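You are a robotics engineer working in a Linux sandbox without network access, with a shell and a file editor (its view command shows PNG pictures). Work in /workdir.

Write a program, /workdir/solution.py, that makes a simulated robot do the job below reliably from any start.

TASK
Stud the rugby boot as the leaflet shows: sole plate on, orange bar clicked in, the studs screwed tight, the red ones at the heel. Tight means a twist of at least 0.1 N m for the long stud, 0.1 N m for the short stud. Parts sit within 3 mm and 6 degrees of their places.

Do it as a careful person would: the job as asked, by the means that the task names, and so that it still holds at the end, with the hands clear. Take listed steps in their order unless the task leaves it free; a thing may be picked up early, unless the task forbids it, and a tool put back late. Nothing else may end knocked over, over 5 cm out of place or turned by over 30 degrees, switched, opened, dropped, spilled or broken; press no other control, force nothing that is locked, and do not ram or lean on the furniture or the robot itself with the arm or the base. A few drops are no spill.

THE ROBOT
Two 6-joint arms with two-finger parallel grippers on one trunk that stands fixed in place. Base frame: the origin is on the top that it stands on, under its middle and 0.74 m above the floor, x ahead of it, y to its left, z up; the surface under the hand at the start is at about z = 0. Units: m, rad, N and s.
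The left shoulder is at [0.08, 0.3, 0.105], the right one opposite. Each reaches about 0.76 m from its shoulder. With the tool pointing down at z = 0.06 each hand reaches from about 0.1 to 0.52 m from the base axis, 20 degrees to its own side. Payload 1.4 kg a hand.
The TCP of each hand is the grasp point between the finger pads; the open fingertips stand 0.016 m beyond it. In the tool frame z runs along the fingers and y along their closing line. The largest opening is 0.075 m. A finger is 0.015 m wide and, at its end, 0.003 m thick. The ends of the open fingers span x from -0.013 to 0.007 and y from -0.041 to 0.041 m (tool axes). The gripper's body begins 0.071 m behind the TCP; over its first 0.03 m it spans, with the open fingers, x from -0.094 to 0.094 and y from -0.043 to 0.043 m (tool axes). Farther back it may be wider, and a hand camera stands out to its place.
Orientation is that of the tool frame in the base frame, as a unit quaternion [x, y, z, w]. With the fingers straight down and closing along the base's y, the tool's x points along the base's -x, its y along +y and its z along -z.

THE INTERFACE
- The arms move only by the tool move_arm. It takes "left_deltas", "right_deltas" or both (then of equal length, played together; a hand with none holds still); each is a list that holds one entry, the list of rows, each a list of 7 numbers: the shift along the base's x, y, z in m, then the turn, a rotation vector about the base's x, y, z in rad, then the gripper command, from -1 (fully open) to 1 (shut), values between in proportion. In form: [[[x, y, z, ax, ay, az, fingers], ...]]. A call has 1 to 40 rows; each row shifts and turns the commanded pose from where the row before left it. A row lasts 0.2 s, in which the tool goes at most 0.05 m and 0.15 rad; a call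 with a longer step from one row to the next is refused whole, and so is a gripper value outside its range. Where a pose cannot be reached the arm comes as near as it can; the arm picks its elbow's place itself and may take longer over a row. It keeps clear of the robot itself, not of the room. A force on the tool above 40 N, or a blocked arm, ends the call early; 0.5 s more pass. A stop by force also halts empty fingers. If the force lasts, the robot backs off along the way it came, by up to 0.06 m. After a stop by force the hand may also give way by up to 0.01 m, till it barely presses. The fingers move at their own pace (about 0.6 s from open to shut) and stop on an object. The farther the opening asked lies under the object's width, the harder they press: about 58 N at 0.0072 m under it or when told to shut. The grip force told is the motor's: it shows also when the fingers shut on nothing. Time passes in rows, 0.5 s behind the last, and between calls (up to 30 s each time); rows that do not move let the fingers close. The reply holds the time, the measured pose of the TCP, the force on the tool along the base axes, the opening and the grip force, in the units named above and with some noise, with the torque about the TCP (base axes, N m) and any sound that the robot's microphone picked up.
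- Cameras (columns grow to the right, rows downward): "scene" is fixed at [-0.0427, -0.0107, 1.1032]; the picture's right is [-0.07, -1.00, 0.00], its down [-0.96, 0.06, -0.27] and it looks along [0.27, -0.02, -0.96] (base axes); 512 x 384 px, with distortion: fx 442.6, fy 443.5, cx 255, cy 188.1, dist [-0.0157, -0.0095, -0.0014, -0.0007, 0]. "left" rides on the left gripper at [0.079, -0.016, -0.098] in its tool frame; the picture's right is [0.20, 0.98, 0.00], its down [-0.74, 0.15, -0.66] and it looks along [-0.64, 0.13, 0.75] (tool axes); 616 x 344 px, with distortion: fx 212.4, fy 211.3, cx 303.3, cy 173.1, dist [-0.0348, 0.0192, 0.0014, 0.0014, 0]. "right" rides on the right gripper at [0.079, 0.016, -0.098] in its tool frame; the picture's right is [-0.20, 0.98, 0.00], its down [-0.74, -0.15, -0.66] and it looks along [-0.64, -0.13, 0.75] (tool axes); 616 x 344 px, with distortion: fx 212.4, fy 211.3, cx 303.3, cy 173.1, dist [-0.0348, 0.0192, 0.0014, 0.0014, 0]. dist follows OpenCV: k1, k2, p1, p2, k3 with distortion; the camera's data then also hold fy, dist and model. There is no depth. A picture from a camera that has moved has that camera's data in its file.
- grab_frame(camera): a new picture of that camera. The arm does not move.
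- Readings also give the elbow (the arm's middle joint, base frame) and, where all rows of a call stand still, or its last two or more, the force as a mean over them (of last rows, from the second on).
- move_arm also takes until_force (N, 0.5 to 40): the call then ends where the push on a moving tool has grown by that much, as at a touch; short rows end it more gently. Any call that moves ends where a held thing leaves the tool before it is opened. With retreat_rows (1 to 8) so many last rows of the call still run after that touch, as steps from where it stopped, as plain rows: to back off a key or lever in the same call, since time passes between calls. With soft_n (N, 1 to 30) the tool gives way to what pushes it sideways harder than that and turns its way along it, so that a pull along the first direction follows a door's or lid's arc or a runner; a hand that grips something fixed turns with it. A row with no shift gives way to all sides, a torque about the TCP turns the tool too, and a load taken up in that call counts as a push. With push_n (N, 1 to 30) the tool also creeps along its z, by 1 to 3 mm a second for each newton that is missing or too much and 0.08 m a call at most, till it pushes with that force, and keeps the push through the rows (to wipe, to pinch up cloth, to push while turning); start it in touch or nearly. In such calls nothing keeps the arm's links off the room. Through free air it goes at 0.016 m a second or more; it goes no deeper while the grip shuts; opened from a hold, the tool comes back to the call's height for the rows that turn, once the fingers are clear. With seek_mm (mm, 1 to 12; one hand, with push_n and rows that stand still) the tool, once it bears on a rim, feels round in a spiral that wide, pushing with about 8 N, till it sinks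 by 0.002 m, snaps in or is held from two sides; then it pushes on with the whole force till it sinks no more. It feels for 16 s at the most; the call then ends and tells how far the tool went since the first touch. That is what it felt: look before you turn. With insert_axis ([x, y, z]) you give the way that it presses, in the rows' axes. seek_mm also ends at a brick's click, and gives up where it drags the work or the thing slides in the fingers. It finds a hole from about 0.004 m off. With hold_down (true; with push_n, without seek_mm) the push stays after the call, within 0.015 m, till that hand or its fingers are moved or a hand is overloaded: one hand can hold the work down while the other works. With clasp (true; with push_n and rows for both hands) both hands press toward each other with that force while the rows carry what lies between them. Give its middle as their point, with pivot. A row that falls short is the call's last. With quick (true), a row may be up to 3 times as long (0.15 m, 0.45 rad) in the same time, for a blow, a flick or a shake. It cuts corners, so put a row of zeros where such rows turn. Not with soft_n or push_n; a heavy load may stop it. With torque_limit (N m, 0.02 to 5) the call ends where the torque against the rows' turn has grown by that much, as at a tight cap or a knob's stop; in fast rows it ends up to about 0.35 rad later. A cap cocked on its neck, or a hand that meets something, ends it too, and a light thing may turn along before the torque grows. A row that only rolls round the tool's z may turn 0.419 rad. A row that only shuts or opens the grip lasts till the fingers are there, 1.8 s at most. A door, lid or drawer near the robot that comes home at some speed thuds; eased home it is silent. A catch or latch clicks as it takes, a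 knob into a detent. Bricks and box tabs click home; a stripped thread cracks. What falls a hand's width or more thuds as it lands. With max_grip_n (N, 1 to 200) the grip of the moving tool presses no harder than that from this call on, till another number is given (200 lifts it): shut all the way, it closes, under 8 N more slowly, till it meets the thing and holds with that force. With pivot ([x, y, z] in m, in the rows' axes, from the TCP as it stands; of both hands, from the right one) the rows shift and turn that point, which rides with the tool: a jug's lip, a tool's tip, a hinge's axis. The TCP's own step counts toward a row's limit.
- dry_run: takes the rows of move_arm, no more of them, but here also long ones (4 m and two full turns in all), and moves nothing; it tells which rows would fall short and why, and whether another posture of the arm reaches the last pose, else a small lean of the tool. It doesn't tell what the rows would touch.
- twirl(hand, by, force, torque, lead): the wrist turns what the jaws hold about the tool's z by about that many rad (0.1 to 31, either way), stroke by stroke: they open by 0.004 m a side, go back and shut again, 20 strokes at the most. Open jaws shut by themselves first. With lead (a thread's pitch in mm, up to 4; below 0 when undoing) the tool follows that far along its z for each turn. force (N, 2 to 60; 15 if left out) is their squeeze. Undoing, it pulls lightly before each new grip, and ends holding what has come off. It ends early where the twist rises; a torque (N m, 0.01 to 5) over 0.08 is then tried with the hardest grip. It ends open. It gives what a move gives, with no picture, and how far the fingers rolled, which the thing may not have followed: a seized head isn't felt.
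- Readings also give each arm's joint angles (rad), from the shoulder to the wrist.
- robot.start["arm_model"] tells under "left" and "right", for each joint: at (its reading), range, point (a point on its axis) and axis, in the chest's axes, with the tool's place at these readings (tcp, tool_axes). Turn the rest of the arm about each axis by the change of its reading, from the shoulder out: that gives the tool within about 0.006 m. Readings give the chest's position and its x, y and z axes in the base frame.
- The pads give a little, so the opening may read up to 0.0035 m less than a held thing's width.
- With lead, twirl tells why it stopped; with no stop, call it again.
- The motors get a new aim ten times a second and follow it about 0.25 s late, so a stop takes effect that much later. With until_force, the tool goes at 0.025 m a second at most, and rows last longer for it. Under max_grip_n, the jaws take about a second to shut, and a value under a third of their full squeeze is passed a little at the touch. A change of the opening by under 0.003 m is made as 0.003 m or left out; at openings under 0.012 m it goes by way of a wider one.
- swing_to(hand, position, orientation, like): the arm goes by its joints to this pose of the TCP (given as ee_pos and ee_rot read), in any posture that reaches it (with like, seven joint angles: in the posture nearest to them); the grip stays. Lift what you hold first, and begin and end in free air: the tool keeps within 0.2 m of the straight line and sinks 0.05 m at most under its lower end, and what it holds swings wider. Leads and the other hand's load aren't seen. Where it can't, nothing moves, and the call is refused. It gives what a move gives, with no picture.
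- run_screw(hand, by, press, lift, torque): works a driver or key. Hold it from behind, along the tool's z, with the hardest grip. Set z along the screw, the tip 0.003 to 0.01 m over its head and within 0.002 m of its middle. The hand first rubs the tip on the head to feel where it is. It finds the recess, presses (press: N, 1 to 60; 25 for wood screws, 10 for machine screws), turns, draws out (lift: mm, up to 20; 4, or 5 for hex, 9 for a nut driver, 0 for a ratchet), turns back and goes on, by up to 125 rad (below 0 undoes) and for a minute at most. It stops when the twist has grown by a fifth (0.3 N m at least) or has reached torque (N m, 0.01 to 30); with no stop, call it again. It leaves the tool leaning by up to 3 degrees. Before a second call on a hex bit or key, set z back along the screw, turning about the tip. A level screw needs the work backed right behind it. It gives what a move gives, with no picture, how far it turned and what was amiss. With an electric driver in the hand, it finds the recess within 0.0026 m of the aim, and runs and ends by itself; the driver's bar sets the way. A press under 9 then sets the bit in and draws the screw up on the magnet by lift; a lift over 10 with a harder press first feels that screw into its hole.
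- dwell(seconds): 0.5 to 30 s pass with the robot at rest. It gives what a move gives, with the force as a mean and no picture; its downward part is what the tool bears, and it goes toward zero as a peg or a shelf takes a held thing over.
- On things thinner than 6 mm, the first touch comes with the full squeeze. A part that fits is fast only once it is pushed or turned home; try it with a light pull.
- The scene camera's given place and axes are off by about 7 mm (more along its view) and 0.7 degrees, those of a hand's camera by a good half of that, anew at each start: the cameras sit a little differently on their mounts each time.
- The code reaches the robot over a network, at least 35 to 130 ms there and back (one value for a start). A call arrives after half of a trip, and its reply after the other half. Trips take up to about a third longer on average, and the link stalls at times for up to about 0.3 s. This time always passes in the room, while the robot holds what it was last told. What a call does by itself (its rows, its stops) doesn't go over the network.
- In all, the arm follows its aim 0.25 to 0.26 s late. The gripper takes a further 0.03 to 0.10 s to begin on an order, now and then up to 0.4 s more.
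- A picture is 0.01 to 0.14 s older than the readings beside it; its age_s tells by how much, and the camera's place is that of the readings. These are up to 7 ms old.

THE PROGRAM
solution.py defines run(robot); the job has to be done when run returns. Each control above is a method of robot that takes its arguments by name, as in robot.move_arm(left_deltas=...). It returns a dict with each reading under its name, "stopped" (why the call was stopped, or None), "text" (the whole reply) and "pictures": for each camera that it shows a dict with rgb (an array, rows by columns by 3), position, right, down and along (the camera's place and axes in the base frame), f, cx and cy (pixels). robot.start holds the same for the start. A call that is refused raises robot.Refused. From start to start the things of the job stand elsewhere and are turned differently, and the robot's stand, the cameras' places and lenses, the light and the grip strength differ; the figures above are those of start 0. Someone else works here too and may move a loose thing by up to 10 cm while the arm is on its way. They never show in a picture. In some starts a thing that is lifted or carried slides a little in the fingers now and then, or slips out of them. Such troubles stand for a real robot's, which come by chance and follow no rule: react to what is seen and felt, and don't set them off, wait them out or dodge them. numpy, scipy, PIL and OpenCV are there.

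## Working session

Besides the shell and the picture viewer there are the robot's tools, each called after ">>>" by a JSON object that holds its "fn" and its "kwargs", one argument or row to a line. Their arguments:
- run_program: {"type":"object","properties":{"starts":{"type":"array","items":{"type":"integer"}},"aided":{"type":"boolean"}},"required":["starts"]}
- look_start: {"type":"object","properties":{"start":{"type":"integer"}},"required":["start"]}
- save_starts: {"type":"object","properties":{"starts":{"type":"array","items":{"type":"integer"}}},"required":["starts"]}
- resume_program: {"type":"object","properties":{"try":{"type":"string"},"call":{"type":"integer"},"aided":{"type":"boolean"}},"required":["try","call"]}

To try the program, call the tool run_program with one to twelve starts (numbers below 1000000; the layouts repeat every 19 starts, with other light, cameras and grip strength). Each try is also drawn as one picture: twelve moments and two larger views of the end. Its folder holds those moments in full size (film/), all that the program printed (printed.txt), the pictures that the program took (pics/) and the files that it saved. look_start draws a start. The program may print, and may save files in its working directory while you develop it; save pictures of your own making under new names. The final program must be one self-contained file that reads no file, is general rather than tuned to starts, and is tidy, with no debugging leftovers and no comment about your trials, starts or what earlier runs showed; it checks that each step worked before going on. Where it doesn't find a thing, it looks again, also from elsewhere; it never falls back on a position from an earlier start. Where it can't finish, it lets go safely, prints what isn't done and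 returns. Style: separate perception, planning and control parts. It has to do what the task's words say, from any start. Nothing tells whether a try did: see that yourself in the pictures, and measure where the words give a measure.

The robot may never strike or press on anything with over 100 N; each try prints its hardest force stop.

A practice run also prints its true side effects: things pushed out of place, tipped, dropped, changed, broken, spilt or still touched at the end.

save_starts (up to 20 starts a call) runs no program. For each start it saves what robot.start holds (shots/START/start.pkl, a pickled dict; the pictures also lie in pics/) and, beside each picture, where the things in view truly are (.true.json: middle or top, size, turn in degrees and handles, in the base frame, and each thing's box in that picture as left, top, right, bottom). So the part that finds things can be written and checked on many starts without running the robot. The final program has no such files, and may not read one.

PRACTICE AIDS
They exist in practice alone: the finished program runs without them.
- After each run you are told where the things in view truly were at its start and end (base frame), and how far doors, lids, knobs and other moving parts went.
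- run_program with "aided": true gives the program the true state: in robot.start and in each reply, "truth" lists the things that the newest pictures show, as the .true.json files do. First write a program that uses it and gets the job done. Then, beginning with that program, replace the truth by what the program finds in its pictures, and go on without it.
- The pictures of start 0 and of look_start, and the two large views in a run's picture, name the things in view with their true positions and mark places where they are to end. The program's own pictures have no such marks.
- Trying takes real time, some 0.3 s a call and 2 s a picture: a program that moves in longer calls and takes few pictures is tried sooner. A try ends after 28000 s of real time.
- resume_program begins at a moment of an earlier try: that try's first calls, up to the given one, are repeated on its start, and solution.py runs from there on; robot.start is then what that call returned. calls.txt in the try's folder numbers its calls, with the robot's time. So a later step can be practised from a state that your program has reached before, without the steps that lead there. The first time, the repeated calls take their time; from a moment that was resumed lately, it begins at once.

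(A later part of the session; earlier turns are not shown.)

```bash
cd /workdir; cat dev/p8_job.py
```

```text
# ======================================================================================
# Control: fetching things
# ======================================================================================

# Joint vectors of the left arm with the hand above everything and its camera on the table.
OVERVIEWS = np.array([(-0.5, -0.4, 1.33, 1.5, 0, 0), (-0.35, 0, 1.15, 1.5, -0.7, 1.9),
                      (0.35, -0.2, 1.3, 1.5, -0.5, 1.8), (-0.7, -0.2, 1.2, 1.5, 0.6, -1.8)])
HOVER = 0.04
WIDTHS = {"plate": (0.038, 0.052), "bar": (0.011, 0.062), "long": (0.013, 0.031), "short": (0.013, 0.027)}
NAMES = {"plate": "sole plate", "bar": "orange bar", "long": "red stud", "short": "grey stud"}


def note(*a):
    pass


class Handler:
    """Looks for things, picks them up and lays them down, one arm at a time."""

    def __init__(self, robot):
        self.arms = [Arm(robot, hand) for hand in HANDS]
        self.scene = Scene(robot, self.arms)
        self.planner = Planner(self.scene)
        self.carried, self.turn = None, 0

    def rest(self, arm):
        if norm((arm.q - arm.rest) * JOINT_WEIGHT) > 0.03:
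            arm.travel(arm.rest, self.planner.obstacles(arm))

    def park(self):
        for arm in self.arms:
            self.rest(arm)

    def go(self, arm, goal, part=None):
        """Take an arm to a joint vector, with the other arm out of its way."""
        self.rest(next(other for other in self.arms if other is not arm))
        arm.travel(goal, self.planner.obstacles(arm, part))

    def hover(self, arm, T, height=HOVER, part=None):
        self.go(arm, arm.motors(shifted(T, height * Z)), part)

    def look(self, arm):
        view = self.scene.look(arm)
        self.scene.refresh(view, empty=not len(arm.load))
        return view

    def go_look(self, point, distance, arms=None, **how):
        """A picture of a point by the arm that gets it most easily; None if neither can."""
        options = [(arm, *self.planner.viewpoint(arm, point, distance, **how)) for arm in arms or self.arms]
        arm, goal, cost = min(options, key=lambda option: option[2])
        if not np.isfinite(cost):
            return None
        arm.open(FULL_OPENING)
        self.go(arm, goal)
        return self.look(arm)

    def overview(self):
        """Pictures of the whole table, each time from somewhat different places. The arms begin and end at rest."""
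        views, sway = [self.scene.look()], np.sin(2.4 * self.turn) * np.array([0.15, 0, 0, 0, 0.1, 0])
        self.turn += 1
        for arm in self.arms:
            arm.open(FULL_OPENING)
            for q in OVERVIEWS + sway:
                arm.drive(paced(arm.chain, [arm.q, q * MIRROR[arm.hand]], 0.04), rest=2)
                views.append(self.scene.look(arm))
            arm.drive(paced(arm.chain, [arm.q, arm.rest], 0.04))
        return views

    def survey(self):
        """Find the large things, and look at the boot from all sides."""
        for arm in self.arms:
            if norm((arm.q - arm.rest) * JOINT_WEIGHT) > 0.03:
                lifted = np.minimum(arm.q, [9, -0.25, 9, 9, 9, 9])
                arm.drive(paced(arm.chain, [arm.q, lifted, arm.rest], 0.035))
        for _ in range(3):
            self.scene.take_in(self.overview())
            if len(self.scene.things) == len(KINDS):
                break
        if "boot" not in self.scene.things:
            raise Trouble("the boot is not in sight")
        for arm in self.arms[::-1]:
            for side in (-1.2, 0.8):
                self.go_look(self.scene.frame("boot")[:3, 3], 0.24, [arm], side=side * MIRROR[arm.hand][0], slant=0.8)

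    def leads(self, kind):
        """Places at which to look for a thing: first those known, then those that new overviews show."""
        yield from self.scene.places(kind)
        for _ in range(2):
            note("overview", kind)
            self.park()
            self.scene.take_in_again(self.overview())
            yield from self.scene.places(kind) + self.scene.hints.get(kind, [])

    def find(self, kind):
        """Look closely at the likeliest places of a thing till it is seen."""
        for point in self.leads(kind):
            view = self.go_look(point, 0.26 if kind == "plate" else 0.17)
            part = view and self.scene.inspect(view, kind, point)
            if not part or kind in PIECES:
                self.scene.forget(kind, point)
            if part:
                self.scene.remember(kind, part.middle)
                return part
            note("not there", kind, point)
        raise Trouble(f"no {NAMES[kind]} is in sight")

    def approach(self, part, move):
        """Hover over a thing and look again. Returns it as it is now, and whether the move still suits it."""
        move.arm.open(move.opening)
        self.hover(move.arm, move.take, part=part)
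        seen = self.scene.inspect(self.look(move.arm), part.kind, part.middle, part)
        if seen is None:
            note("gone", part)
            return self.find(part.kind), False
        seen = facing_like(seen, part)
        change = untwist(inv(footing(part)) @ footing(seen))
        move.take = footing(seen) @ inv(footing(part)) @ move.take
        return seen, norm(change[:3]) < 0.008 and norm(change[3:]) < 0.2 and norm(seen.T[:3, 2] - part.T[:3, 2]) < 0.3

    def pick(self, part, move):
        """Grip a thing and lift it. Returns its pose in the tool frame."""
        arm, T, gap = move.arm, part.T, 0.011 if part.kind == "plate" else 0.008
        arm.line(shifted(move.take, (2 * gap - 0.007) * Z))
        miss = arm.settle(move.take, [PINCH], gap, 0.0012, 3)
        if part.kind == "plate":
            arm.sink(shifted(move.take, -0.002 * (part.ground < 0.004) * Z))
        elif part.kind in STUD_LENGTH and not part.on_end and move.take[2, 0] > 0.2:
            arm.line(shifted(move.take, -0.004 * Z), 0.004, touching=True)
            floor = lowest(arm.tool) - part.ground
            T = shifted(T, np.clip(floor, -0.004, 0.004) * Z)
            note("floor", floor)
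        else:
            arm.line(move.take, 0.004)
            arm.settle(move.take, [PINCH], 0, 0.002, 2)
        note("at part", part, miss, apply(arm.tool, PINCH) - apply(move.take, PINCH))
        arm.grip(0)
        held = centred(inv(arm.tool) @ T, part.kind)
        note("gripped", arm.opening)
        if not WIDTHS[part.kind][0] < arm.opening < WIDTHS[part.kind][1]:
            self.let_go(arm, move.opening)
            raise Trouble(f"the fingers missed the {NAMES[part.kind]}")
        self.scene.forget(part.kind, part.middle)
        arm.load, self.carried = load_balls(part.kind, held), (part, move, held)
        arm.rise(HOVER, 0.008)
        return held

    def let_go(self, arm, opening):
        arm.load, self.carried = (), None
        arm.grip(opening)
        arm.rise(HOVER, 0.01)

    def put_down(self, T):
        """Lay what is carried down with the tool in pose T."""
        part, move, held = self.carried
        arm = move.arm
        self.hover(arm, T)
        arm.line(shifted(T, 0.006 * Z))
        arm.line(shifted(T, -0.002 * Z), 0.003, touching=True)
        part = Part(part.kind, arm.tool @ held, 0.0)
        if part.kind == "plate":
            self.scene.place_plate(part.T)
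        self.scene.remember(part.kind, part.middle)
        self.let_go(arm, move.opening)
        self.look(arm)

    def fetch(self, kind, seat):
        """Get a thing in hand with a grip that can put it in its seat, a pose that `seat()` tells."""
        part = self.find(kind)
        for _ in range(8):
            move = self.planner.move(part, seat())
            note("plan", part, move)
            try:
                if move is None:
                    raise Trouble(f"there is no way to grip the {NAMES[kind]}")
                if kind == "plate" and move.final and not self.scene.covered():
                    self.hover(move.arm, move.leave)
                    self.look(move.arm)
                part, suits = self.approach(part, move)
                if not suits:
                    continue
                self.pick(part, move)
            except Trouble:
                self.planner.failed += [move] if move else []
                self.scene.remember(kind, part.middle, first=False)
                raise
            if move.final:
                return move
            self.put_down(move.leave)
            part = self.find(kind)
        raise Trouble(f"the {NAMES[kind]} could not be taken")

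    def present(self):
        """Hold what is carried over its seat and look at both. Returns its pose in the tool frame."""
        part, move, held = self.carried
        arm = move.arm
        self.hover(arm, move.leave, HOVER + 0.01)
        if part.kind == "plate":
            seen = self.scene.plate_in_hand(self.scene.look(arm), held)
        else:
            first = self.look(arm)
            arm.line(shifted(move.leave, 0.03 * Z))
            seen = self.scene.part_in_hand([first, self.look(arm)], part.kind, held)
        note("in hand", part.kind, held, seen, arm.tool, self.scene.score / 1000)
        if seen is None:
            raise Trouble("the sole plate does not sit right in the fingers")
        self.carried = part, move, seen
        return seen

    def recover(self):
        """After trouble: put what is in hand back where it was, or else let go of it low down, and get clear."""
        self.turn += 1
        if self.carried and len(self.carried[1].arm.load):
            arm, take = self.carried[1].arm, self.carried[1].take
            try:
                arm.rise(0.02)
                self.put_down(take)
            except Trouble:
                arm.lower(max(apply(arm.tool, PINCH)[2] - 0.02, 0.001), step=0.01, until_force=10)
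        self.carried = None
        for arm in self.arms:
            if norm((arm.q - arm.rest) * JOINT_WEIGHT) > 0.03:
                self.let_go(arm, max(arm.opening + 0.012, STROKE_OPENING))
                self.rest(arm)


# ======================================================================================
# Control: the job
# ======================================================================================

BAR_SEAT = pose(SLOT - PLATE_THICKNESS * Z)
STUDS = ("long", "long", "short", "short", "short", "short")          # for HOLES, from heel to toe
TWIST = 0.2          # N m, at which a stud counts as tight
IDLE_TWIST = 0.12          # N m, which the wrist's friction shows in a stroke
STROKE_GRIP = 35          # N
MOST_STROKES = 80


class Job(Handler):
    def __init__(self, robot):
        super().__init__(robot)
        self.screwing = None

    def set_in(self, arm, T, spots):
        """Lower the plate over the inserts, where it is in tool pose T, and wiggle it if it catches on them."""
        def height():
            return (apply(arm.tool, spots) - apply(T, spots))[:, 2]

        arm.line(shifted(T, (PLATE_THICKNESS + 0.004) * Z), 0.008)
        miss = arm.settle(T, spots, PLATE_THICKNESS + 0.003, 0.0005, 6)
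        note("hover", miss, arm.landing(T, spots)[0].mean(0))
        arm.lower(height().mean() + 0.003, step=0.002)
        note("lowered", (apply(arm.tool, spots) - apply(T, spots)).mean(0), height())
        for size in (0.002, 0.003, 0.004, 0.005):
            if height().max() < 0.45 * PLATE_THICKNESS:
                break
            level, middle = shifted(T, height().mean() * Z), apply(T, spots).mean(0)
            sway = [turned(shifted(level, size * direction(angle)), 3 * size * np.sin(1.5 * angle) * Z, middle)
                    for angle in np.arange(12) * np.pi / 3]
            arm.follow(np.array(sway + [level]), push=-1.5 * Z)
            note("wiggled", (apply(arm.tool, spots) - apply(T, spots)).mean(0), height())

    def fit_plate(self):
        move = self.fetch("plate", lambda: self.scene.frame("boot"))
        arm, held = move.arm, self.present()
        self.set_in(arm, self.scene.frame("boot") @ inv(held), apply(held, HOLES[[0, 1, 4, 5]]))
        self.scene.place_plate(arm.tool @ held)
        self.let_go(arm, move.opening)
        self.look(arm)
        off = apply(inv(self.scene.frame("boot")) @ self.scene.frame("plate"), HOLES) - HOLES
        note("plate off", off.mean(0), off[:, 2], "plate" in self.scene.in_sight)
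        if "plate" not in self.scene.in_sight or off[:, 2].max() > 0.0015 or norm(off).max() > 0.003:
            raise Trouble("the sole plate has not dropped over the inserts")

    def tuck_in(self, arm, seat, held):
        """Dip one corner of the bar into the slot, slide it into the slot's corner, and lay the bar down."""
        seat = facing_like(Part("bar", seat, 0), Part("bar", arm.tool @ held, 0)).T
        end = np.sign(held[0, 0])

        def tool(side, inward, height, pitch, roll):
            corner, R = MM * np.array([30 * end, 7 * side, 0]), rot(end * pitch * Y) @ rot(-side * roll * X)
            return seat @ at(corner + MM * np.array([-end * inward[0], -side * inward[1], height]), R, corner) @ inv(held)

        side = max((-1, 1), key=lambda side: arm.chain.slack(arm.motors(tool(side, (5, 2), 8, 0.18, 0.12))))
        corner, dipped = apply(held, MM * np.array([30 * end, 7 * side, 0])), tool(side, (5, 2), 5, 0.18, 0.12)
        along, across = end * seat[:3, 0], side * seat[:3, 1]
        arm.line(shifted(dipped, 0.006 * Z), 0.008)
        miss = arm.settle(dipped, [corner], 0.005, 0.0007, 4)
        def where(): return apply(inv(seat) @ arm.tool, corner) * (end, side, 1) - (0.03, 0.007, 0), untwist(inv(seat) @ arm.tool @ held)[3:]
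        note("hover", miss, *where())
        arm.lower((apply(arm.tool, corner) - apply(dipped, corner))[2] + 0.003, corner)
        note("dipped", *where())
        last = dipped
        for shape, push in ((((4, -0.5), 2, 0.18, 0.12), across), (((3, -0.5), 1, 0.18, 0), across),
                            (((-1, 0), 1, 0.18, 0), 1.5 * along), (((-1, 0), 1, 0, 0), along)):
            T = tool(side, *shape)
            arm.follow(between(last, T, 0.002 if shape[2] == 0.18 and shape[3] else 0.004, corner), push=push - 1.5 * Z, spot=corner)
            last = T
            note("tucked", *where())

    def fit_bar(self):
        def seat():
            return self.scene.frame("plate") @ BAR_SEAT

        move = self.fetch("bar", seat)
        arm, snaps = move.arm, move.arm.snaps
        for _ in range(4):
            held = self.present()
            self.tuck_in(arm, seat(), held)
            if arm.snaps == snaps:
                arm.press(apply(held, 0.002 * Z), 36)
            if arm.snaps > snaps:
                break
            arm.rise(0.02)
        else:
            raise Trouble("the orange bar has not clicked in")
        self.scene.fitted("bar", seat())
        self.let_go(arm, move.opening)
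        note("bar done")

    def taps(self, arm, T, tip):
        """Tap with a stud's shank round its place in tool pose T, first beside it for the height. Yields where it drops in."""
        search, levels, skids = HoleSearch(yaw_of(T)), [], [0 * Z]
        offset, gap = 0.0045 * direction(yaw_of(T) + np.pi / 2), 0.006
        arm.line(shifted(T, offset + gap * Z), 0.008, tip)
        for _ in range(20):
            target = shifted(T, offset - np.mean(skids, axis=0) + (np.median(levels[:3]) if levels else -0.001) * Z)
            arm.settle(target, [tip], gap, 0.0005 if levels else 0.001, 2)
            aim = arm.landing(target, [tip])[0][0] + apply(target, tip) - apply(T, tip)
            arm.lower((apply(arm.tool, tip) - apply(target, tip))[2] + 0.004, tip)
            spot = apply(arm.tool, tip) - apply(T, tip)
            note("tap", offset[:2], aim[:2], spot, arm.q - arm.aim)
            if levels and spot[2] < np.median(levels[-5:]) - 0.001:
                yield
            levels.append(spot[2])
            skids.append(0.5 * (spot - aim) * (1, 1, 0))
            for place, surely in ((spot, 0.8), ((spot + aim) / 2, 0.6), (offset, 0.3)):
                search.missed(place, surely)
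            offset, gap = search.likeliest(), 0.003
            arm.lower(-gap, tip)

    def catch_thread(self, arm, T, tip):
        """Turn a stud that is in its hole a little way, and try with a light pull whether its thread holds."""
        point = apply(arm.tool, tip)
        start = at(point, T[:3, :3], tip)
        arm.follow(np.array([turned(start, -angle * Z, point) for angle in np.linspace(0, CATCH, 18)]), push=-2.5 * Z)
        note("turned", apply(arm.tool, tip) - point)
        rise = (apply(arm.bear(2.0 * Z), tip) - point)[2]
        note("pulled", rise)
        if rise > 0.005:
            arm.line(shifted(start, 0.008 * Z), spot=tip)
        return rise <= 0.005

    def start_stud(self, kind, hole):
        """Set a stud in its hole so that it holds."""
        def seat():
            return self.scene.frame("plate") @ pose(hole)

        move = self.fetch(kind, seat)
        arm = move.arm
        for _ in range(3):
            held = self.present()
            tip = apply(held, -SHANK * Z)
            T = at(seat()[:3, 3], tool_axes(yaw_of(move.leave), np.arctan2(-held[0, 2], -held[2, 2])), tip)
            if any(self.catch_thread(arm, T, tip) for _ in self.taps(arm, T, tip)):
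                break
            arm.rise(0.015)
        else:
            raise Trouble("the stud's thread does not catch")
        self.screwing = Screwing(kind, hole, arm.facing())
        self.let_go(arm, move.opening)
        note("started")

    def stroke(self, arm, stud, turn, last):
        """Grip a stud and turn it as far as the yaw `last`. Returns whether it is tight."""
        first = yaw_of(arm.tool)
        stopped = arm.follow(turn(last, 0.14 if stud.height > 0.001 else 0.07), touching=True, grip=0,
                             torque_limit=TWIST, max_grip_n=STROKE_GRIP)
        note("stroke", int(round(stud.turned / STROKE)), apply(arm.tool, PINCH) - apply(turn(yaw_of(arm.tool), 1)[-1], PINCH), arm.opening, wrap(yaw_of(arm.tool) - last), bool(stopped))
        if arm.opening < WIDTHS[stud.kind][0]:
            stud.misses += 1
            raise Trouble("the fingers missed the stud")
        tight = stopped or arm.twist > IDLE_TWIST + 0.7 * TWIST
        if tight:
            stopped = arm.follow(turn(yaw_of(arm.tool) - 0.2, 0.03), touching=True, torque_limit=TWIST)
            tight = stopped or arm.twist > IDLE_TWIST + 1.2 * TWIST
            note("tight", bool(tight), wrap(first - yaw_of(arm.tool)))
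        stud.flats, stud.turned = arm.facing(), stud.turned + wrap(first - yaw_of(arm.tool))
        return tight

    def screw_down(self, stud):
        """Turn a stud stroke by stroke till it bears a twist without giving."""
        centre = apply(self.scene.frame("plate"), stud.hole)
        arm, yaw, lean, _ = max(((arm, *self.planner.stroke(arm, centre)) for arm in self.arms),
                                key=lambda plan: min(plan[3], 1.2) + 0.3 * (norm(plan[0].q - plan[0].rest) > 0.2))

        def turn(last, step):
            first = yaw_of(arm.tool)
            angles = first + np.linspace(0, wrap(last - first), int(abs(wrap(last - first)) / step) + 2)[1:]
            return np.array([stud.tool(centre, angle, lean) for angle in angles])

        arm.open(STROKE_OPENING)
        self.hover(arm, stud.tool(centre, stud.facing(yaw), lean))
        self.look(arm)
        centre = apply(self.scene.frame("plate"), stud.hole)
        ready = stud.tool(centre, stud.facing(yaw), lean)
        arm.line(shifted(ready, 0.006 * Z), 0.006)
        arm.line(ready, 0.003)
        friction, patience = arm.friction, 1
        for _ in range(MOST_STROKES):
            miss = apply(arm.tool, PINCH) - apply(stud.tool(centre, yaw_of(arm.tool), lean), PINCH)
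            note("ready", int(round(stud.turned / STROKE)), miss)
            if norm(miss / (0.003, 0.003, 0.0017)) > patience:
                arm.follow(turn(yaw - STROKE, 0.14), touching=True)
                patience += 0.2
            elif self.stroke(arm, stud, turn, yaw - STROKE):
                break
            else:
                patience = 1
            arm.follow(turn(stud.facing(yaw), 0.14), grip=STROKE_OPENING)
        else:
            raise Trouble("the stud does not get tight")
        arm.friction, arm.offset = friction, np.zeros(6)
        self.scene.fitted(stud.kind, self.scene.frame("plate") @ pose(stud.hole))
        self.let_go(arm, STROKE_OPENING)

    def fit_stud(self, kind, hole):
        """A stud that the fingers keep missing before they have turned it much has left its hole."""
        stud = self.screwing
        if stud is None or stud.hole is not hole or (stud.misses > 1 and stud.turned < 2 * STROKE):
            self.start_stud(kind, hole)
        self.screw_down(self.screwing)

    def attempt(self, step, tries=5):
        """Do a step, and after trouble do it again. Returns the last trouble if it stays undone."""
        for _ in range(tries):
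            try:
                return step()
            except Trouble as trouble:
                last = trouble
                note("trouble", str(trouble))
                try:
                    self.recover()
                except Trouble as worse:
                    note("worse", str(worse))
        return last


def run(robot):
    job = Job(robot)
    steps = [("find the boot", job.survey), ("put the sole plate on", job.fit_plate), ("click the orange bar in", job.fit_bar)]
    steps += [(f"screw a {NAMES[kind]} tight in hole {k + 1}", functools.partial(job.fit_stud, kind, hole))
              for k, (kind, hole) in enumerate(zip(STUDS, HOLES))]
    for k, (_, step) in enumerate(steps):
        trouble = job.attempt(step)
        if trouble:
            print(f"Stopped: {trouble}. Not done:", "; ".join(name for name, _ in steps[k:]))
            break
    else:
        print("The boot is studded.")
    job.attempt(job.park)
```

```bash
cd /workdir; cat dev/p9_grips.py
```

```text
# ======================================================================================
# Planning: where to look from, how to grip and where to put down
# ======================================================================================

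LEANS = np.radians(np.arange(-35, 85, 5))
YAWS = np.radians(np.arange(0, 360, 10))
OPENINGS = {"plate": 0.07, "bar": 0.032, "long": 0.032, "short": 0.032}
STROKE_OPENING = 0.028
# Where the fingertips reach on the plate and on the bar, and how high above a stud's seat or the table.
GRIP_POINTS = {"plate": MM * np.array([-40, -1.1, -4.5]), "bar": MM * np.array([0, 0, 7.5])}
TIP_HEIGHT = 0.0022
STROKE_HEIGHT = 0.0038          # lower, they are wedged between stud and plate; higher, they slide off the hex
STUD_PINCH = 0.008 * Z
ENTERED = SHANK - 0.002          # height of a stud's seat over the plate when its thread begins to catch
CATCH, STROKE = np.radians(40), np.radians(60)
GOOD_EASE = 0.45


@dataclass
class Move:
    """How an arm takes a thing, and the tool's pose where it leaves it: in its seat, or on the table on the way."""
    arm: object
    take: np.ndarray
    opening: float
    leave: np.ndarray
    merit: float
    final: bool = True


@dataclass
class Screwing:
    """A stud in its hole: a yaw at which the fingers face its flats, how far they have turned it, and how often missed it."""
    kind: str
    hole: np.ndarray
    flats: float
    turned: float = 0.0
    misses: int = 0

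    @property
    def height(self):
        return max(ENTERED - PITCH * self.turned / (2 * np.pi), 0)

    def tool(self, centre, yaw, lean):
        return pinching(centre + (STROKE_HEIGHT + 0.5 * self.height) * Z, tool_axes(yaw, lean))

    def facing(self, yaw):
        """The yaw that faces two flats and leaves most of a stroke that may begin at `yaw`."""
        return yaw + 0.1 - (yaw + 0.1 - self.flats) % STROKE


def yaw_of(tool):
    return heading(np.cross(tool[:3, 1], Z))


def footing(part):
    """A frame at the point that the fingertips reach when they grip a thing, with x along the thing."""
    if part.kind == "plate":
        return part.T @ pose(GRIP_POINTS["plate"])
    if part.kind == "bar":
        point = apply(part.T, GRIP_POINTS[part.kind])
        return flat_pose(*point[:2], heading(part.T[:, 0]), point[2])
    if part.on_end:
        return pose(part.T[:3, 3] + TIP_HEIGHT * Z)
    return flat_pose(*apply(part.T, STUD_PINCH)[:2], heading(part.T[:, 2]), part.ground + TIP_HEIGHT)


def worst_in_turn(ease, turn):
    """For each of YAWS (last axis), the least ease on a clockwise turn from it."""
    return np.min([np.roll(ease, k, axis=-1) for k in range(round(turn / YAWS[1]) + 1)], axis=0)


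def takes(part, direct=True):
    """Tool poses that grip a thing, with their openings and awkwardness. Only `direct` ones can seat it."""
    leans, usual = LEANS[LEANS < 0.9], OPENINGS[part.kind]
    ways = [(0 * Z, yaw, 0, usual, 0) for yaw in ((0, np.pi) if part.kind in GRIP_POINTS else (0,))]
    if part.kind == "plate" and not direct:
        ways += [((a + b) / 2 - GRIP_POINTS["plate"] * (1, 1, 0), heading(a - b) + side, 0, norm(a - b) - 0.003, 0.6)
                 for a, b in (HOLES[[2, 4]], HOLES[[3, 5]]) for side in (-np.pi / 2, np.pi / 2)]
    elif part.kind == "bar" and not direct:
        ways = [(slide * X + (0.013 * abs(roll) - 0.005) * Z, yaw + skew, roll, usual, 8 * abs(slide) + abs(roll) + abs(skew))
                for slide in (0, -0.02, 0.02) for yaw in (0, np.pi) for skew in (0, -0.25, 0.25) for roll in (0, -0.2, 0.2)]
    elif part.kind in STUD_LENGTH and part.on_end:
        ways, leans = [(0 * Z, yaw, 0, usual, 0) for yaw in YAWS], LEANS[abs(LEANS - 0.57) < 0.14]
    elif not direct:
        ways = [(0.015 * abs(roll) * Z - 0.002 * X + slide * direction(yaw), yaw, roll, usual + 0.008 * (abs(np.sin(yaw)) > 0.6),
                 0.2 * abs(np.sin(yaw)) + 0.3 * abs(np.sin(2 * yaw)) + abs(roll) + 30 * abs(slide))
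                for yaw in np.radians(np.arange(0, 360, 15)) for roll in 0.15 * np.arange(-2, 3) for slide in (0, -0.004, 0.004)]
    found = [(footing(part) @ pinching(point, rot(roll * direction(yaw)) @ tool_axes(yaw, lean)), opening, awkward)
             for point, yaw, roll, opening, awkward in ways for lean in leans]
    return [np.array(column) for column in zip(*found)]


def rightings(part, toward=1):
    """Like `takes`, for an upset thing; and with each grip the pose that tips the thing most of a quarter turn back."""
    point, found = apply(part.T, 0.004 * Z), []
    for yaw in heading(part.T[:, 0]) + np.array([-np.pi / 2, np.pi / 2]) if part.kind == "bar" else YAWS:
        for leans in itertools.permutations((-0.5, -0.35, 0.7, 0.85), 2):
            take, hold = (at(point, tool_axes(yaw, lean)) for lean in leans)
            take = shifted(take, max(part.ground + TIP_HEIGHT - lowest(take), 0) * Z)
            tipped = hold @ inv(take) @ part.T
            floor = min(apply(tipped, PIECES[part.kind].model.corners)[:, 2].min(), lowest(hold) - TIP_HEIGHT)
            if toward * (tipped[2, 2] - part.T[2, 2]) > 0.6:
                found.append((take, 0.072 if part.kind == "bar" else OPENINGS[part.kind], 1.35 - abs(leans[0] - leans[1]),
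                              shifted(hold, (part.ground - floor) * Z)))
    return [np.array(column) for column in zip(*found)]


def varied(tools, merit, count):
    """The indices of the best of some poses, without those that are turned much like a better one."""
    chosen, merit = [], merit.copy()
    while len(chosen) < count and merit.max() > 0:
        chosen.append(merit.argmax())
        merit[(tools[:, :3, :3] * tools[chosen[-1], :3, :3]).sum((1, 2)) > 1 + 2 * np.cos(0.16)] = 0
    return chosen


class Planner:
    def __init__(self, scene):
        self.scene, self.arms, self.failed = scene, scene.arms, []

    def obstacles(self, arm, part=None, resting=False):
        """All that an arm must keep clear of, but for one thing. The other arm may be taken as `resting`."""
        boxes = [box for name, own in self.scene.furniture().items() if not (part and name == part.kind) for box in own]
        other = next(other for other in self.arms if other is not arm)
        shape = other.shape()
        centres = [*shape.balls((other.rest if resting else other.q)[None])[0], *(other.chain.base - np.outer([0, 0.04], Z))]
        radii = [*(shape.radii + 0.01), 0.07, 0.07]
        for kind, spots in self.scene.spots.items():
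            for point in spots:
                if not (part and kind == part.kind and norm((point - part.middle)[:2]) < PIECES[kind].radius):
                    centres.append(point)
                    radii.append(PIECES[kind].radius)
        return boxes + [Balls(centres, radii)]

    def ease(self, arm, tools, openings, part=None, **options):
        obstacles, openings = self.obstacles(arm, part, True), np.broadcast_to(openings, tools.shape[:-2])
        ease = np.zeros(openings.shape)
        for opening in np.unique(openings):
            ease[openings == opening] = arm.shape(opening, ()).ease(tools[openings == opening], obstacles, **options)
        for move in self.failed:
            apart = norm((tools - move.take)[..., :3, 3]) / 0.04 + norm((tools - move.take)[..., :3, 2]) / 0.3
            ease *= 1 - 0.6 * np.exp(-apart ** 2) * (move.arm is arm)
        return ease

    def viewpoint(self, arm, point, distance, side=None, slant=0.45):
        """Joints that have the camera look at a point, as nearly as may be toward `side` and this far off the
        vertical, with what they cost."""
        lens, obstacles = arm.calibration.lens(), self.obstacles(arm, resting=True)
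        spots = [apply(lens, distance * far * np.array([0, -0.3, 0.954])) for far in (1, 1.25, 1.6)]
        poses = np.array([at(point, tool_axes(yaw, lean), spot) for spot in spots for yaw in YAWS[::2] for lean in LEANS[::2]])
        q = arm.motors(poses)
        easy = (arm.chain.slack(q) > 0.06) & (abs(q[:, 0]) < 1.9)
        poses, q = poses[easy], q[easy]
        if not len(q):
            return None, np.inf
        way = point - (poses @ lens)[:, :3, 3]
        far, way = norm(way), way / norm(way)[:, None]
        sight = point - way[:, None] * np.linspace(0.045, distance, 12)[:, None]
        cost = abs(np.arccos(-way[:, 2]) - slant) + norm((q - arm.q) * JOINT_WEIGHT) + 2 * (far / distance - 1)
        cost += 0 if side is None else 0.5 * abs(wrap(np.arctan2(way[:, 1], way[:, 0]) - side))
        cost += 5 * (np.min([obstacle.distance(sight).min(1) for obstacle in obstacles], axis=0) < 0.012)
        cost[arm.shape(FULL_OPENING, ()).clearance(q, obstacles) < 0.015] = np.inf
        return q[cost.argmin()], cost.min()

    def entries(self, arm, hole):
        """For each of LEANS, the best pose in which to set a stud in a hole and turn it till it catches."""
        tools = np.array([[at(hole + ENTERED * Z + STUD_PINCH, tool_axes(yaw, lean)) for yaw in YAWS] for lean in LEANS])
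        ease = worst_in_turn(self.ease(arm, tools, OPENINGS["long"], rises=(0, 0.05)), CATCH)
        ease *= 0.7 + 0.1 * np.maximum(worst_in_turn(ease, YAWS[1]) + np.roll(ease, -1, axis=1), 0)
        return tools[np.arange(len(LEANS)), ease.argmax(1)], ease.max(1)

    def stroke(self, arm, hole):
        """The yaw and lean at which to begin the strokes that screw a stud down, and their ease."""
        leans = LEANS[abs(LEANS - 0.6) < 0.2]
        tools = np.array([[pinching(hole + STROKE_HEIGHT * Z, tool_axes(yaw, lean)) for yaw in YAWS] for lean in leans])
        ease = worst_in_turn(self.ease(arm, tools, STROKE_OPENING), STROKE + 2 * YAWS[1])
        swing = np.nan_to_num(abs(arm.motors(np.roll(tools, 4, axis=1))[..., 4]))
        i, k = np.unravel_index((ease - 0.3 * swing - abs(leans - 0.55)[:, None]).argmax(), ease.shape)
        return YAWS[k] - YAWS[1], leans[i], ease[i, k]

    def seating(self, arm, part, tools, seat, entries):
        """For grips on a thing, the tool's poses with the thing in its seat, and their merit."""
        if part.kind in GRIP_POINTS:
            seats = [seat, seat @ flat_pose(0, 0, np.pi)][:2 if part.kind == "bar" else 1]
            leaves = np.array([T @ inv(part.T) @ tools for T in seats])
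            ease = self.ease(arm, leaves, OPENINGS[part.kind], part if part.kind == "plate" else None, rises=(0, 0.05))
            ease *= 1 - 0.6 * abs(np.arcsin(tools[:, 2, 0]) + 0.45)
            return leaves[ease.argmax(0), np.arange(len(tools))], ease.max(0)
        axis = part.T[:3, 2] @ tools[:, :3, :3]
        lean = np.arctan2(-axis[:, 0], -axis[:, 2])
        merit = np.interp(lean, LEANS, entries[1], -1, -1) * (1 - 0.6 * abs(lean - 0.55)).clip(0.1)
        return entries[0][abs(lean[:, None] - LEANS).argmin(1)], merit

    def direct(self, arm, parts, seat, entries):
        """For each of several poses of a thing, the best move that takes it straight to its seat."""
        tools, openings, _ = takes(parts[0])
        leaves, merit = self.seating(arm, parts[0], tools, seat, entries)
        keep = merit >= min(0, merit.max())
        tools = np.array([part.T for part in parts])[:, None] @ inv(parts[0].T) @ tools[keep]
        ease = self.ease(arm, tools, openings[keep], parts[0])
        total = np.minimum(ease, merit[keep]) * (0.7 + 0.1 * (ease + merit[keep]).clip(0))
        return [Move(arm, own[k], openings[keep][k], leaves[keep][k], row[k])
                for own, row, k in zip(tools, total, total.argmax(1))]

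    def stagings(self, part):
        """The thing as it would lie in free places of the bench, turned in all ways."""
        obstacles, places = self.obstacles(self.arms[0], part, True), []
        if part.kind == "plate":
            lying, outline = pose(PLATE_THICKNESS * Z), np.c_[PLATE_OUTLINE, np.zeros(len(PLATE_OUTLINE))]
            room, cell, yaws = 0.015, 0.02, YAWS
        else:
            lying, outline = pose((*-part.middle[:2], -part.ground)) @ part.T, np.zeros((1, 3))
            room, cell, yaws = PIECES[part.kind].radius + 0.035, 0.045, YAWS[::3]
        grid = plan_grid(((0.14, 0.65), (-0.495, 0.5)), cell).reshape(-1, 3)
        for yaw in yaws:
            rims = grid[:, None] + apply(flat_pose(0, 0, yaw) @ lying, outline)
            free = (np.min([obstacle.distance(rims) for obstacle in obstacles], axis=0) > room) & self.scene.on_bench(rims, 2 * room)
            places += [Part(part.kind, flat_pose(x, y, yaw) @ lying, 0) for x, y, _ in grid[free.all(1)]]
        return places

    def shift(self, part, places, onward, tools, openings, awkward, holds=None):
        """The best move that takes a thing by one of these grips to one of these places, which have merits of their own."""
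        order, holds = np.argsort(-onward)[:600 if part.kind == "plate" else 150], tools if holds is None else holds
        carries, best = np.array([places[i].T for i in order]).reshape(-1, 4, 4) @ inv(part.T), None
        for arm in self.arms if places else ():
            ease = self.ease(arm, tools, openings, part) * (1 - np.minimum(awkward, 0.8))
            for k in varied(tools, ease, 16):
                leaves = carries @ holds[k]
                merits = np.array([self.ease(arm, leaves, openings[k], part), onward[order], 0 * order + ease[k]])
                merit = 0.1 * merits.min(0) * (3 + merits.sum(0).clip(0) / 2 - 2 * norm((leaves - tools[k])[:, :3, 3]))
                if best is None or merit.max() > best.merit:
                    best = Move(arm, tools[k], openings[k], leaves[merit.argmax()], merit.max(), False)
        return best

    def move(self, part, seat):
        """The best move that brings a thing to its seat, or else to a place from where one does. None if there is none."""
        if part.upset:
            places = self.stagings(part)
            moves = [self.shift(part, places, 1 + 0.01 * np.sin(np.arange(len(places))), *rightings(part))]
        else:
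            entries = {arm: None if part.kind in GRIP_POINTS else self.entries(arm, seat[:3, 3]) for arm in self.arms}
            moves = [self.direct(arm, [part], seat, entries[arm])[0] for arm in self.arms]
            if max(move.merit for move in moves) < GOOD_EASE:
                places = self.stagings(part)
                onward = np.max([[move.merit for move in self.direct(arm, [part] + places, seat, entries[arm])[1:]]
                                 for arm in self.arms], axis=0)
                moves.append(self.shift(part, places, onward, *takes(part, direct=False)))
        return max((move for move in moves if move and move.merit > 0), key=lambda move: move.merit, default=None)


def facing_like(seen, part):
    """A bar is the same either way round; this turns it to face as it did before."""
    if seen.kind == "bar" and seen.T[:3, 0] @ part.T[:3, 0] < 0:
        seen.T = seen.T @ flat_pose(0, 0, np.pi)
    return seen


def centred(held, kind):
    """A thing's pose in the tool frame once the fingers have squared it up between them."""
    point = GRIP_POINTS.get(kind, STUD_PINCH)
    up = held[:3, 2] * (1, 0, 1)
    if norm(up) < 0.9 or (kind in GRIP_POINTS and abs(held[1, 1]) < 0.9):
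        return held
    across = Y * (np.sign(held[1, 1]) if kind in GRIP_POINTS else 1)
    R = np.column_stack([np.cross(across, up / norm(up)), across, up / norm(up)])
    return at(apply(held, point) * (1, 0, 1), R, point)


def load_balls(kind, held):
    """Balls round a thing in the hand."""
    if kind == "plate":
        centres, radius = np.c_[PLATE_OUTLINE, np.full(len(PLATE_OUTLINE), -0.002)][::2], 0.006
    elif kind == "bar":
        centres, radius = np.array([(x, 0, 0.006) for x in (-0.024, -0.012, 0, 0.012, 0.024)]), 0.009
    else:
        centres, radius = np.outer([0.001, 0.012], Z), 0.01
    return np.c_[apply(held, centres), np.full(len(centres), radius)]


class HoleSearch:
    """Where a hole may lie round its expected place, given the taps that missed it. Its place is least sure
    in the direction in which the camera looks."""

    CATCHES = 0.0011          # how near a tap has to be

    def __init__(self, yaw):
        steps = np.arange(-0.009, 0.0091, 0.00025)
        self.offsets = np.stack(np.meshgrid(steps, steps, [0.0], indexing="ij"), axis=-1)[:, :, 0]
        self.belief = (1 + norm(self.offsets @ rot(yaw * Z) / (0.002, 0.001, 1)) ** 2 / 5) ** -3.5

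    def missed(self, offset, surely):
        self.belief *= 1 - surely / (1 + (norm((self.offsets - offset)[..., :2]) / self.CATCHES) ** 6)

    def likeliest(self):
        chance = cv2.GaussianBlur(self.belief, (0, 0), 2.5)
        return self.offsets[np.unravel_index(chance.argmax(), chance.shape)]
```

```bash
cd /workdir; cat dev/p6_arm.py dev/dbg.py
```

```text
# ======================================================================================
# Control: one arm
# ======================================================================================


REST = np.array([0.7, -0.5, 1.5, 1.3, 0, 0])
MIRROR = {"left": np.ones(6), "right": np.array([-1, 1, 1, 1, -1, -1])}


class Trouble(Exception):
    """A step did not go as planned; it may be tried again."""


class Arm:
    """Moves one arm by joint paths. Its joints are soft and stick, so each aim leads its joint a little."""

    FRICTION = np.array([0.006, 0.014, 0.013, 0.012, 0.011, 0.010])       # rad
    STIFFNESS = np.array([80, 80, 80, 10, 5, 5])                           # N m / rad
    SCATTER = np.array([0.002, 0, 0.002, 0.002, 0.002, 0.002])             # rad, of where a joint comes to rest
    MOUNTS = {"left": (0.07864, -0.0162, -0.0977, -0.6, -0.4881, 1.3049),
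              "right": (0.07864, 0.0162, -0.0977, -0.515, -0.6322, 1.6907)}

    def __init__(self, robot, hand):
        self.robot, self.hand, self.rest = robot, hand, REST * MIRROR[hand]
        self.chain = Chain(robot.start["arm_model"][hand], np.array(robot.start["chest position"]))
        self.calibration = Calibration(self.chain, twist(np.array(self.MOUNTS[hand])))
        self.friction, self.offset = self.FRICTION.copy(), np.zeros(6)
        self.q, self.lag, self.snaps = None, np.zeros(6), 0
        self.read(robot.start)
        self.aim, self.load = self.q.copy(), ()
        self.open(self.opening)

    def read(self, reply):
        self.angles = reply[self.hand + "_joint angles"]
        q = (np.array(self.angles)[self.chain.JOINTS] - self.chain.zero) * self.chain.sign
        J = self.chain.jacobian(q)[:3]
        miss = reply[self.hand + "_ee_pos"] - self.chain.forward(q)[:3, 3]
        q = q + J.T @ np.linalg.solve(J @ J.T + 0.35 ** 2 * np.eye(3), miss)
        if self.q is not None:
            self.lag = np.clip(self.lag + (abs(q - self.q) > 0.0012) * (q - self.q) / 0.003, -1, 1)
        self.q, self.opening, self.twist = q, reply[self.hand + "_opening"], reply[self.hand + "_wrist_torque"][2]

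    @property
    def tool(self):
        return self.calibration.tool(self.q, self.lag)

    def facing(self):
        """A yaw at which the fingers face the flats of the stud that they grip."""
        return yaw_of(self.tool) + np.pi / 6 * (self.opening > ON_CORNERS)

    def shape(self, opening=None, load=None):
        opening = max(self.opening, FULL_OPENING * (1 - self.fingers) / 2) if opening is None else opening
        return Shape(self.calibration, opening, self.load if load is None else load)

    def motors(self, T):
        return self.calibration.motors(T)

    def look(self):
        picture = self.robot.grab_frame(camera=self.hand)["pictures"][self.hand]
        return View(picture, self.calibration, self.q, self.lag, self.opening)

    def play(self, aims, rest=1, fingers=None, **options):
        """Send joint aims as rows, then `rest` still rows. Returns why the robot stopped early, or None."""
        rows, last = [], self.chain.forward(self.aim)
        for k, aim in enumerate(aims):
            T = self.chain.forward(aim)
            step = np.r_[T[:3, 3] - last[:3, 3], rotvec(T[:3, :3] @ last[:3, :3].T)]
            count = int(max(1, np.ceil(norm(step[:3]) / 0.049), np.ceil(norm(step[3:]) / 0.148)))
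            self.fingers = self.fingers if fingers is None else fingers[k]
            rows += [[*map(float, step / count), float(self.fingers)]] * count
            self.aim, last = aim, T
        rows += [[0.0] * 6 + [float(self.fingers)]] * rest
        for first in range(0, len(rows), 40):
            try:
                reply = self.robot.move_arm(**{self.hand + "_deltas": [rows[first:first + 40]]}, **options)
            except self.robot.Refused as refusal:
                self.halt()
                raise Trouble(str(refusal)) from refusal
            self.read(reply)
            self.snaps += "snap" in reply["text"]
            stopped = reply["stopped"]
            if "out of reach" in reply["text"]:
                if norm(self.chain.forward(self.q)[:3, 3] - last[:3, 3]) > 0.01 or first + 40 < len(rows):
                    stopped = stopped or "the arm does not reach there"
                self.halt()
            elif stopped:
                self.aim, self.offset = self.q.copy(), np.zeros(6)
            if len(self.load) and (self.opening < 0.008 or "left the tool" in (stopped or "")):
                self.load = ()
                raise Trouble("it slipped from the fingers")
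            if stopped:
                return stopped
        return None

    def halt(self):
        """Make the pose that the arm has its aim, where the robot has not taken the aim that was sent."""
        T = self.chain.forward(self.q)
        self.aim, self.offset = self.q.copy(), np.zeros(6)
        with contextlib.suppress(self.robot.Refused):
            self.read(self.robot.swing_to(hand=self.hand, position=T[:3, 3].tolist(), like=self.angles,
                                          orientation=Rotation.from_matrix(T[:3, :3]).as_quat().tolist()))

    def leading(self, path):
        """The aims that take the joints along a path, and the way that each joint goes last."""
        aims, reached, way = [], self.q, np.zeros(6)
        for q in path:
            moves = abs(q - reached) > 0.0008
            reached, way = np.where(moves, q, reached), np.where(moves, np.sign(q - reached), way)
            aims.append(reached + self.offset + way * self.friction)
        return np.array(aims), way

    def strain(self, q, force, spot=PINCH, torque=0 * Z):
        """How far beyond q the aims must lie for a spot of the tool to push with this force and torque."""
        lever = self.chain.forward(q)[:3, :3] @ spot
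        return self.chain.jacobian(q).T @ np.r_[force, torque + np.cross(lever, force)] / self.STIFFNESS

    def drive(self, path, touching=False, rest=1, push=None, spot=PINCH, grip=None, **options):
        """Go along a joint path, one point a row, perhaps pushing all the way, or setting the fingers first."""
        if not (self.chain.slack(path) > -0.002).all() and self.chain.slack(path).min() < self.chain.slack(self.q):
            raise Trouble("the arm does not reach there")
        before = self.q
        aims, way = self.leading(path)
        if push is not None:
            aims += [self.strain(q, push, spot) for q in path]
        if grip is not None:
            self.open(grip)
            aims = np.vstack([self.aim, aims])
        stopped = self.play(aims, rest, **options)
        if stopped and not ("torque_limit" in options and "torque" in stopped):
            raise Trouble(stopped)
        if not touching and not stopped and push is None:
            short = np.clip(path[-1] - self.q, -0.015, 0.015) * abs(way)
            short = np.where(abs(self.q - before) < 0.001, way * np.maximum(abs(short), 0.006), short)
            self.offset += 0.35 * short
            self.friction = np.clip(self.friction + 0.25 * short * way, 0.4 * self.FRICTION, 2.5 * self.FRICTION)
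        return stopped

    def joints(self, poses):
        """The joint path that takes the tool through these true poses, backlash and all."""
        path, lag, last = [], self.lag, self.motors(self.tool)
        for q in self.motors(poses):
            lag, last = np.clip(lag + (q - last) / 0.003, -1, 1), q
            path.append(q - self.calibration.values[2] * lag)

    def follow(self, poses, **options):
        return self.drive(self.joints(poses), **options)

    def line(self, T, step=0.012, spot=PINCH, **options):
        return self.follow(between(self.tool, T, step, spot), **options)

    def rise(self, height, step=0.012):
        """Go straight up, or as nearly so as the joints allow."""
        path = self.joints(between(self.tool, shifted(self.tool, height * Z), step))
        if np.isnan(path).any() or (path[:, 2] + self.chain.crank).min() < 0.15:
            self.lower(-height, step=step)
        else:
            self.drive(np.clip(path, self.chain.low + 0.02, self.chain.high - 0.02))

    def travel(self, goal, obstacles, step=0.035):
        """Go to a joint vector by a free path. Fingers that are to narrow do so first, to need less room."""
        if not len(self.load) and self.opening > FULL_OPENING * (1 - self.fingers) / 2 + 0.01:
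            self.play([])
        corners = find_path(self.shape(), self.q, goal, obstacles)
        if corners is None:
            raise Trouble("no free path")
        self.drive(paced(self.chain, [self.q, *corners], step), rest=2)

    def open(self, opening):
        """Have the fingers go to this opening during the next move."""
        self.fingers = float(np.clip(1 - 2 * opening / FULL_OPENING, -1, 1))

    def grip(self, opening):
        """Set the fingers now, with all their strength."""
        self.open(opening)
        self.play([], max_grip_n=200)

    def slopes(self, spots):
        """How spots of the tool shift with each joint."""
        axis, point, T = self.chain.axes(self.q)
        return np.cross(axis, apply(T, spots)[:, None] - point).transpose(0, 2, 1)

    def landing(self, T, spots):
        """What spots of the tool will miss their places in pose T by, once the shoulder has lowered them to that
        height; and the shoulder's turn for it."""
        miss, slope = apply(self.tool, spots) - apply(T, spots), self.slopes(spots)[..., 1]
        turn = -miss[:, 2].mean() / slope[:, 2].mean()
        return miss + turn * slope, turn

    def correct(self, T, spots, gap):
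        """Make ready to land in pose T from `gap` above it. A joint cannot be set finely, so few joints move."""
        miss, turn = self.landing(T, spots)
        weights, slopes = np.array([1, 1, 0.4]) / np.sqrt(len(spots)), self.slopes(spots)
        J = np.vstack([(slopes * weights[:, None]).reshape(-1, 6), 0.02 * self.chain.jacobian(self.q)[3:]])
        wanted = np.r_[-(miss * weights).ravel(), 0.02 * rotvec(T[:3, :3] @ self.tool[:3, :3].T)]
        best, least = np.zeros(6), np.inf
        for moved in itertools.product((0, 1), (1,), (0, 1), (0, 1), (0, 1), (0, 1)):
            step = np.linalg.solve((J * moved).T @ (J * moved) + 1e-4 * np.eye(6), (J * moved).T @ wanted)
            scatter = self.SCATTER * moved * (1 + (step * self.lag < 0) * [1, 0, 0.3, 0.3, 0.3, 0.3] + (abs(step) < 0.003))
            cost = norm(J @ step - wanted) ** 2 + ((J * scatter) ** 2).sum()
            if cost < least:
                best, least = step, cost
        best[1] += turn + gap / slopes[:, 2, 1].mean()
        best[1] *= abs(best[1]) > 0.003
        best -= self.calibration.values[2] * (np.sign(best) - self.lag) * (abs(best) > 0.001)
        self.drive((self.q + best)[None])

    def settle(self, T, spots, gap, tolerance, tries=5):
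        """Hover so that the tool will land in pose T within a tolerance; returns the miss."""
        for k in range(tries + 1):
            miss = norm(self.landing(T, spots)[0] * (1, 1, 0.4)).max()
            height = (apply(self.tool, spots) - apply(T, spots))[:, 2].mean()
            if k == tries or (miss < tolerance and abs(height - gap) < 0.003):
                return miss
            self.correct(T, spots, gap)

    def lower(self, depth, spot=PINCH, step=0.003, **options):
        """Lower a spot of the tool, or raise it, with the shoulder alone."""
        turn = -depth / self.slopes([spot])[0, 2, 1]
        count = int(np.ceil(abs(depth) / step))
        self.drive(self.q + np.outer(np.arange(1, count + 1) / count, turn * np.eye(6)[1]), touching=True, **options)

    def sink(self, T):
        """Lower the fingertips till they are no higher than in pose T, or something stops them."""
        for extra in (0, 0.001, 0.002, 0.003):
            left = (apply(self.tool, PINCH) - apply(T, PINCH))[2]
            if left > 0.0004:
                self.lower(left + extra * (left < 0.004))

    def bear(self, force, spot=PINCH, torque=0 * Z):
        """Push on what the tool touches or holds, then ease off. Returns its pose under that load."""
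        q = self.q
        strain = self.strain(q, force, spot, torque)
        self.play([q + self.offset + share * (strain + self.friction * np.tanh(strain / 0.004)) for share in (0.5, 1)], 2)
        loaded = self.tool
        self.play([q + self.offset])
        return loaded

    def press(self, spot, most):
        """Press down harder and harder with a spot of the tool, till something snaps."""
        q, trim, snaps, start = self.q, np.zeros(6), self.snaps, apply(self.tool, spot)
        for force in np.arange(4, most, 3):
            strain = self.strain(q, -force * Z, spot)
            stopped = self.play([q + self.offset + strain + trim + self.friction * np.tanh(strain / 0.004)])
            if self.snaps > snaps or stopped or norm(apply(self.tool, spot) - start) > 0.012:
                break
            trim += 0.5 * (q - self.q) * [1, 0, 1, 1, 1, 1]
        note("pressed", force / 1000, self.snaps > snaps, trim, apply(self.tool, spot) - start)
        self.play([self.aim + share * (q + self.offset - self.aim) for share in (0.4, 0.8, 1)])

import pickle,time,traceback
work=run
np.set_printoptions(precision=4, suppress=True, linewidth=170)
LOG=[]; TRUTH={}
_look=Arm.look; _read=Arm.read; _play=Arm.play
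class Spy:
    def __init__(s,r): s.r=r; s.start=r.start; s.Refused=r.Refused; s.truth=[]; s.clock=0; s.tag=''
    def __getattr__(s,n):
        def f(**k):
            r=getattr(s.r,n)(**k); s.last=r; s.clock=r.get('clock',s.clock)
            if r.get('truth'): s.truth=r['truth']
            if n=='grab_frame':
                s.pic=r['pictures'][k['camera']]
                if k['camera']=='scene':
                    p=dict(s.pic); p['rgb']=cv2.imencode('.png',p['rgb'])[1]; LOG.append(('view',dict(hand=None,pic=p,truth=s.truth,clock=s.clock,tag=s.tag)))
            return r
        return f
def look(arm):
    v=_look(arm); p=dict(arm.robot.pic); p['rgb']=cv2.imencode('.png',p['rgb'])[1]
    LOG.append(('view',dict(hand=arm.hand,pic=p,q=arm.q,lag=arm.lag,opening=arm.opening,truth=arm.robot.truth,clock=arm.robot.clock,tag=arm.robot.tag,values=arm.calibration.values))); return v
def play(arm,aims,*a,**k):
    q0=arm.q; x=None
    try: r=_play(arm,aims,*a,**k)
    except Trouble as e: x=e; r=str(e)
    LOG.append(('play',dict(hand=arm.hand,q0=q0,aims=np.array(aims),aim=arm.aim,q=arm.q,stopped=r,k=k,text=' '.join(l for l in arm.robot.last['text'].split('\n') if 'heard' in l or 'reach' in l or 'stopped' in l),clock=arm.robot.clock,tag=arm.robot.tag,friction=arm.friction.copy(),offset=arm.offset.copy(),tool=arm.tool,opening=arm.opening,force=arm.robot.last[arm.hand+'_wrist_force'],torque=arm.robot.last[arm.hand+'_wrist_torque'],truth=arm.robot.truth)))
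    if x: raise x
    return r
Arm.look=look; Arm.play=play
def brief(x):
    if isinstance(x,Part): return dict(kind=x.kind,T=x.T,ground=x.ground,score=x.score,middle=x.middle)
    if isinstance(x,Move): return dict(hand=x.arm.hand,take=x.take,leave=x.leave,merit=x.merit,final=x.final,opening=x.opening)
    return x
def note(tag,*a): SPY.tag=tag; LOG.append(('note',dict(tag=tag,a=[brief(x) for x in a],clock=SPY.clock,truth=SPY.truth,tools={x.hand:x.tool for x in JOB[0].arms},things={k:t.T for k,t in JOB[0].scene.things.items()})))
JOB=[]; _init=Job.__init__
def init(s,r): _init(s,r); JOB.append(s)
Job.__init__=init
def run(robot):
    global SPY
    SPY=robot=Spy(robot); LOG.append(('start',{**robot.start,'pictures':{k:{**p,'rgb':None} for k,p in robot.start['pictures'].items()}}))
    try: work(robot)
    except Exception: t=traceback.format_exc().split('\n'); print(t[-2],'|',[l.split(', in ')[-1]+':'+l.split(',')[1][6:] for l in t if l.startswith('  File')][2:])
    finally: pickle.dump(LOG,open('log.pkl','wb'))
```

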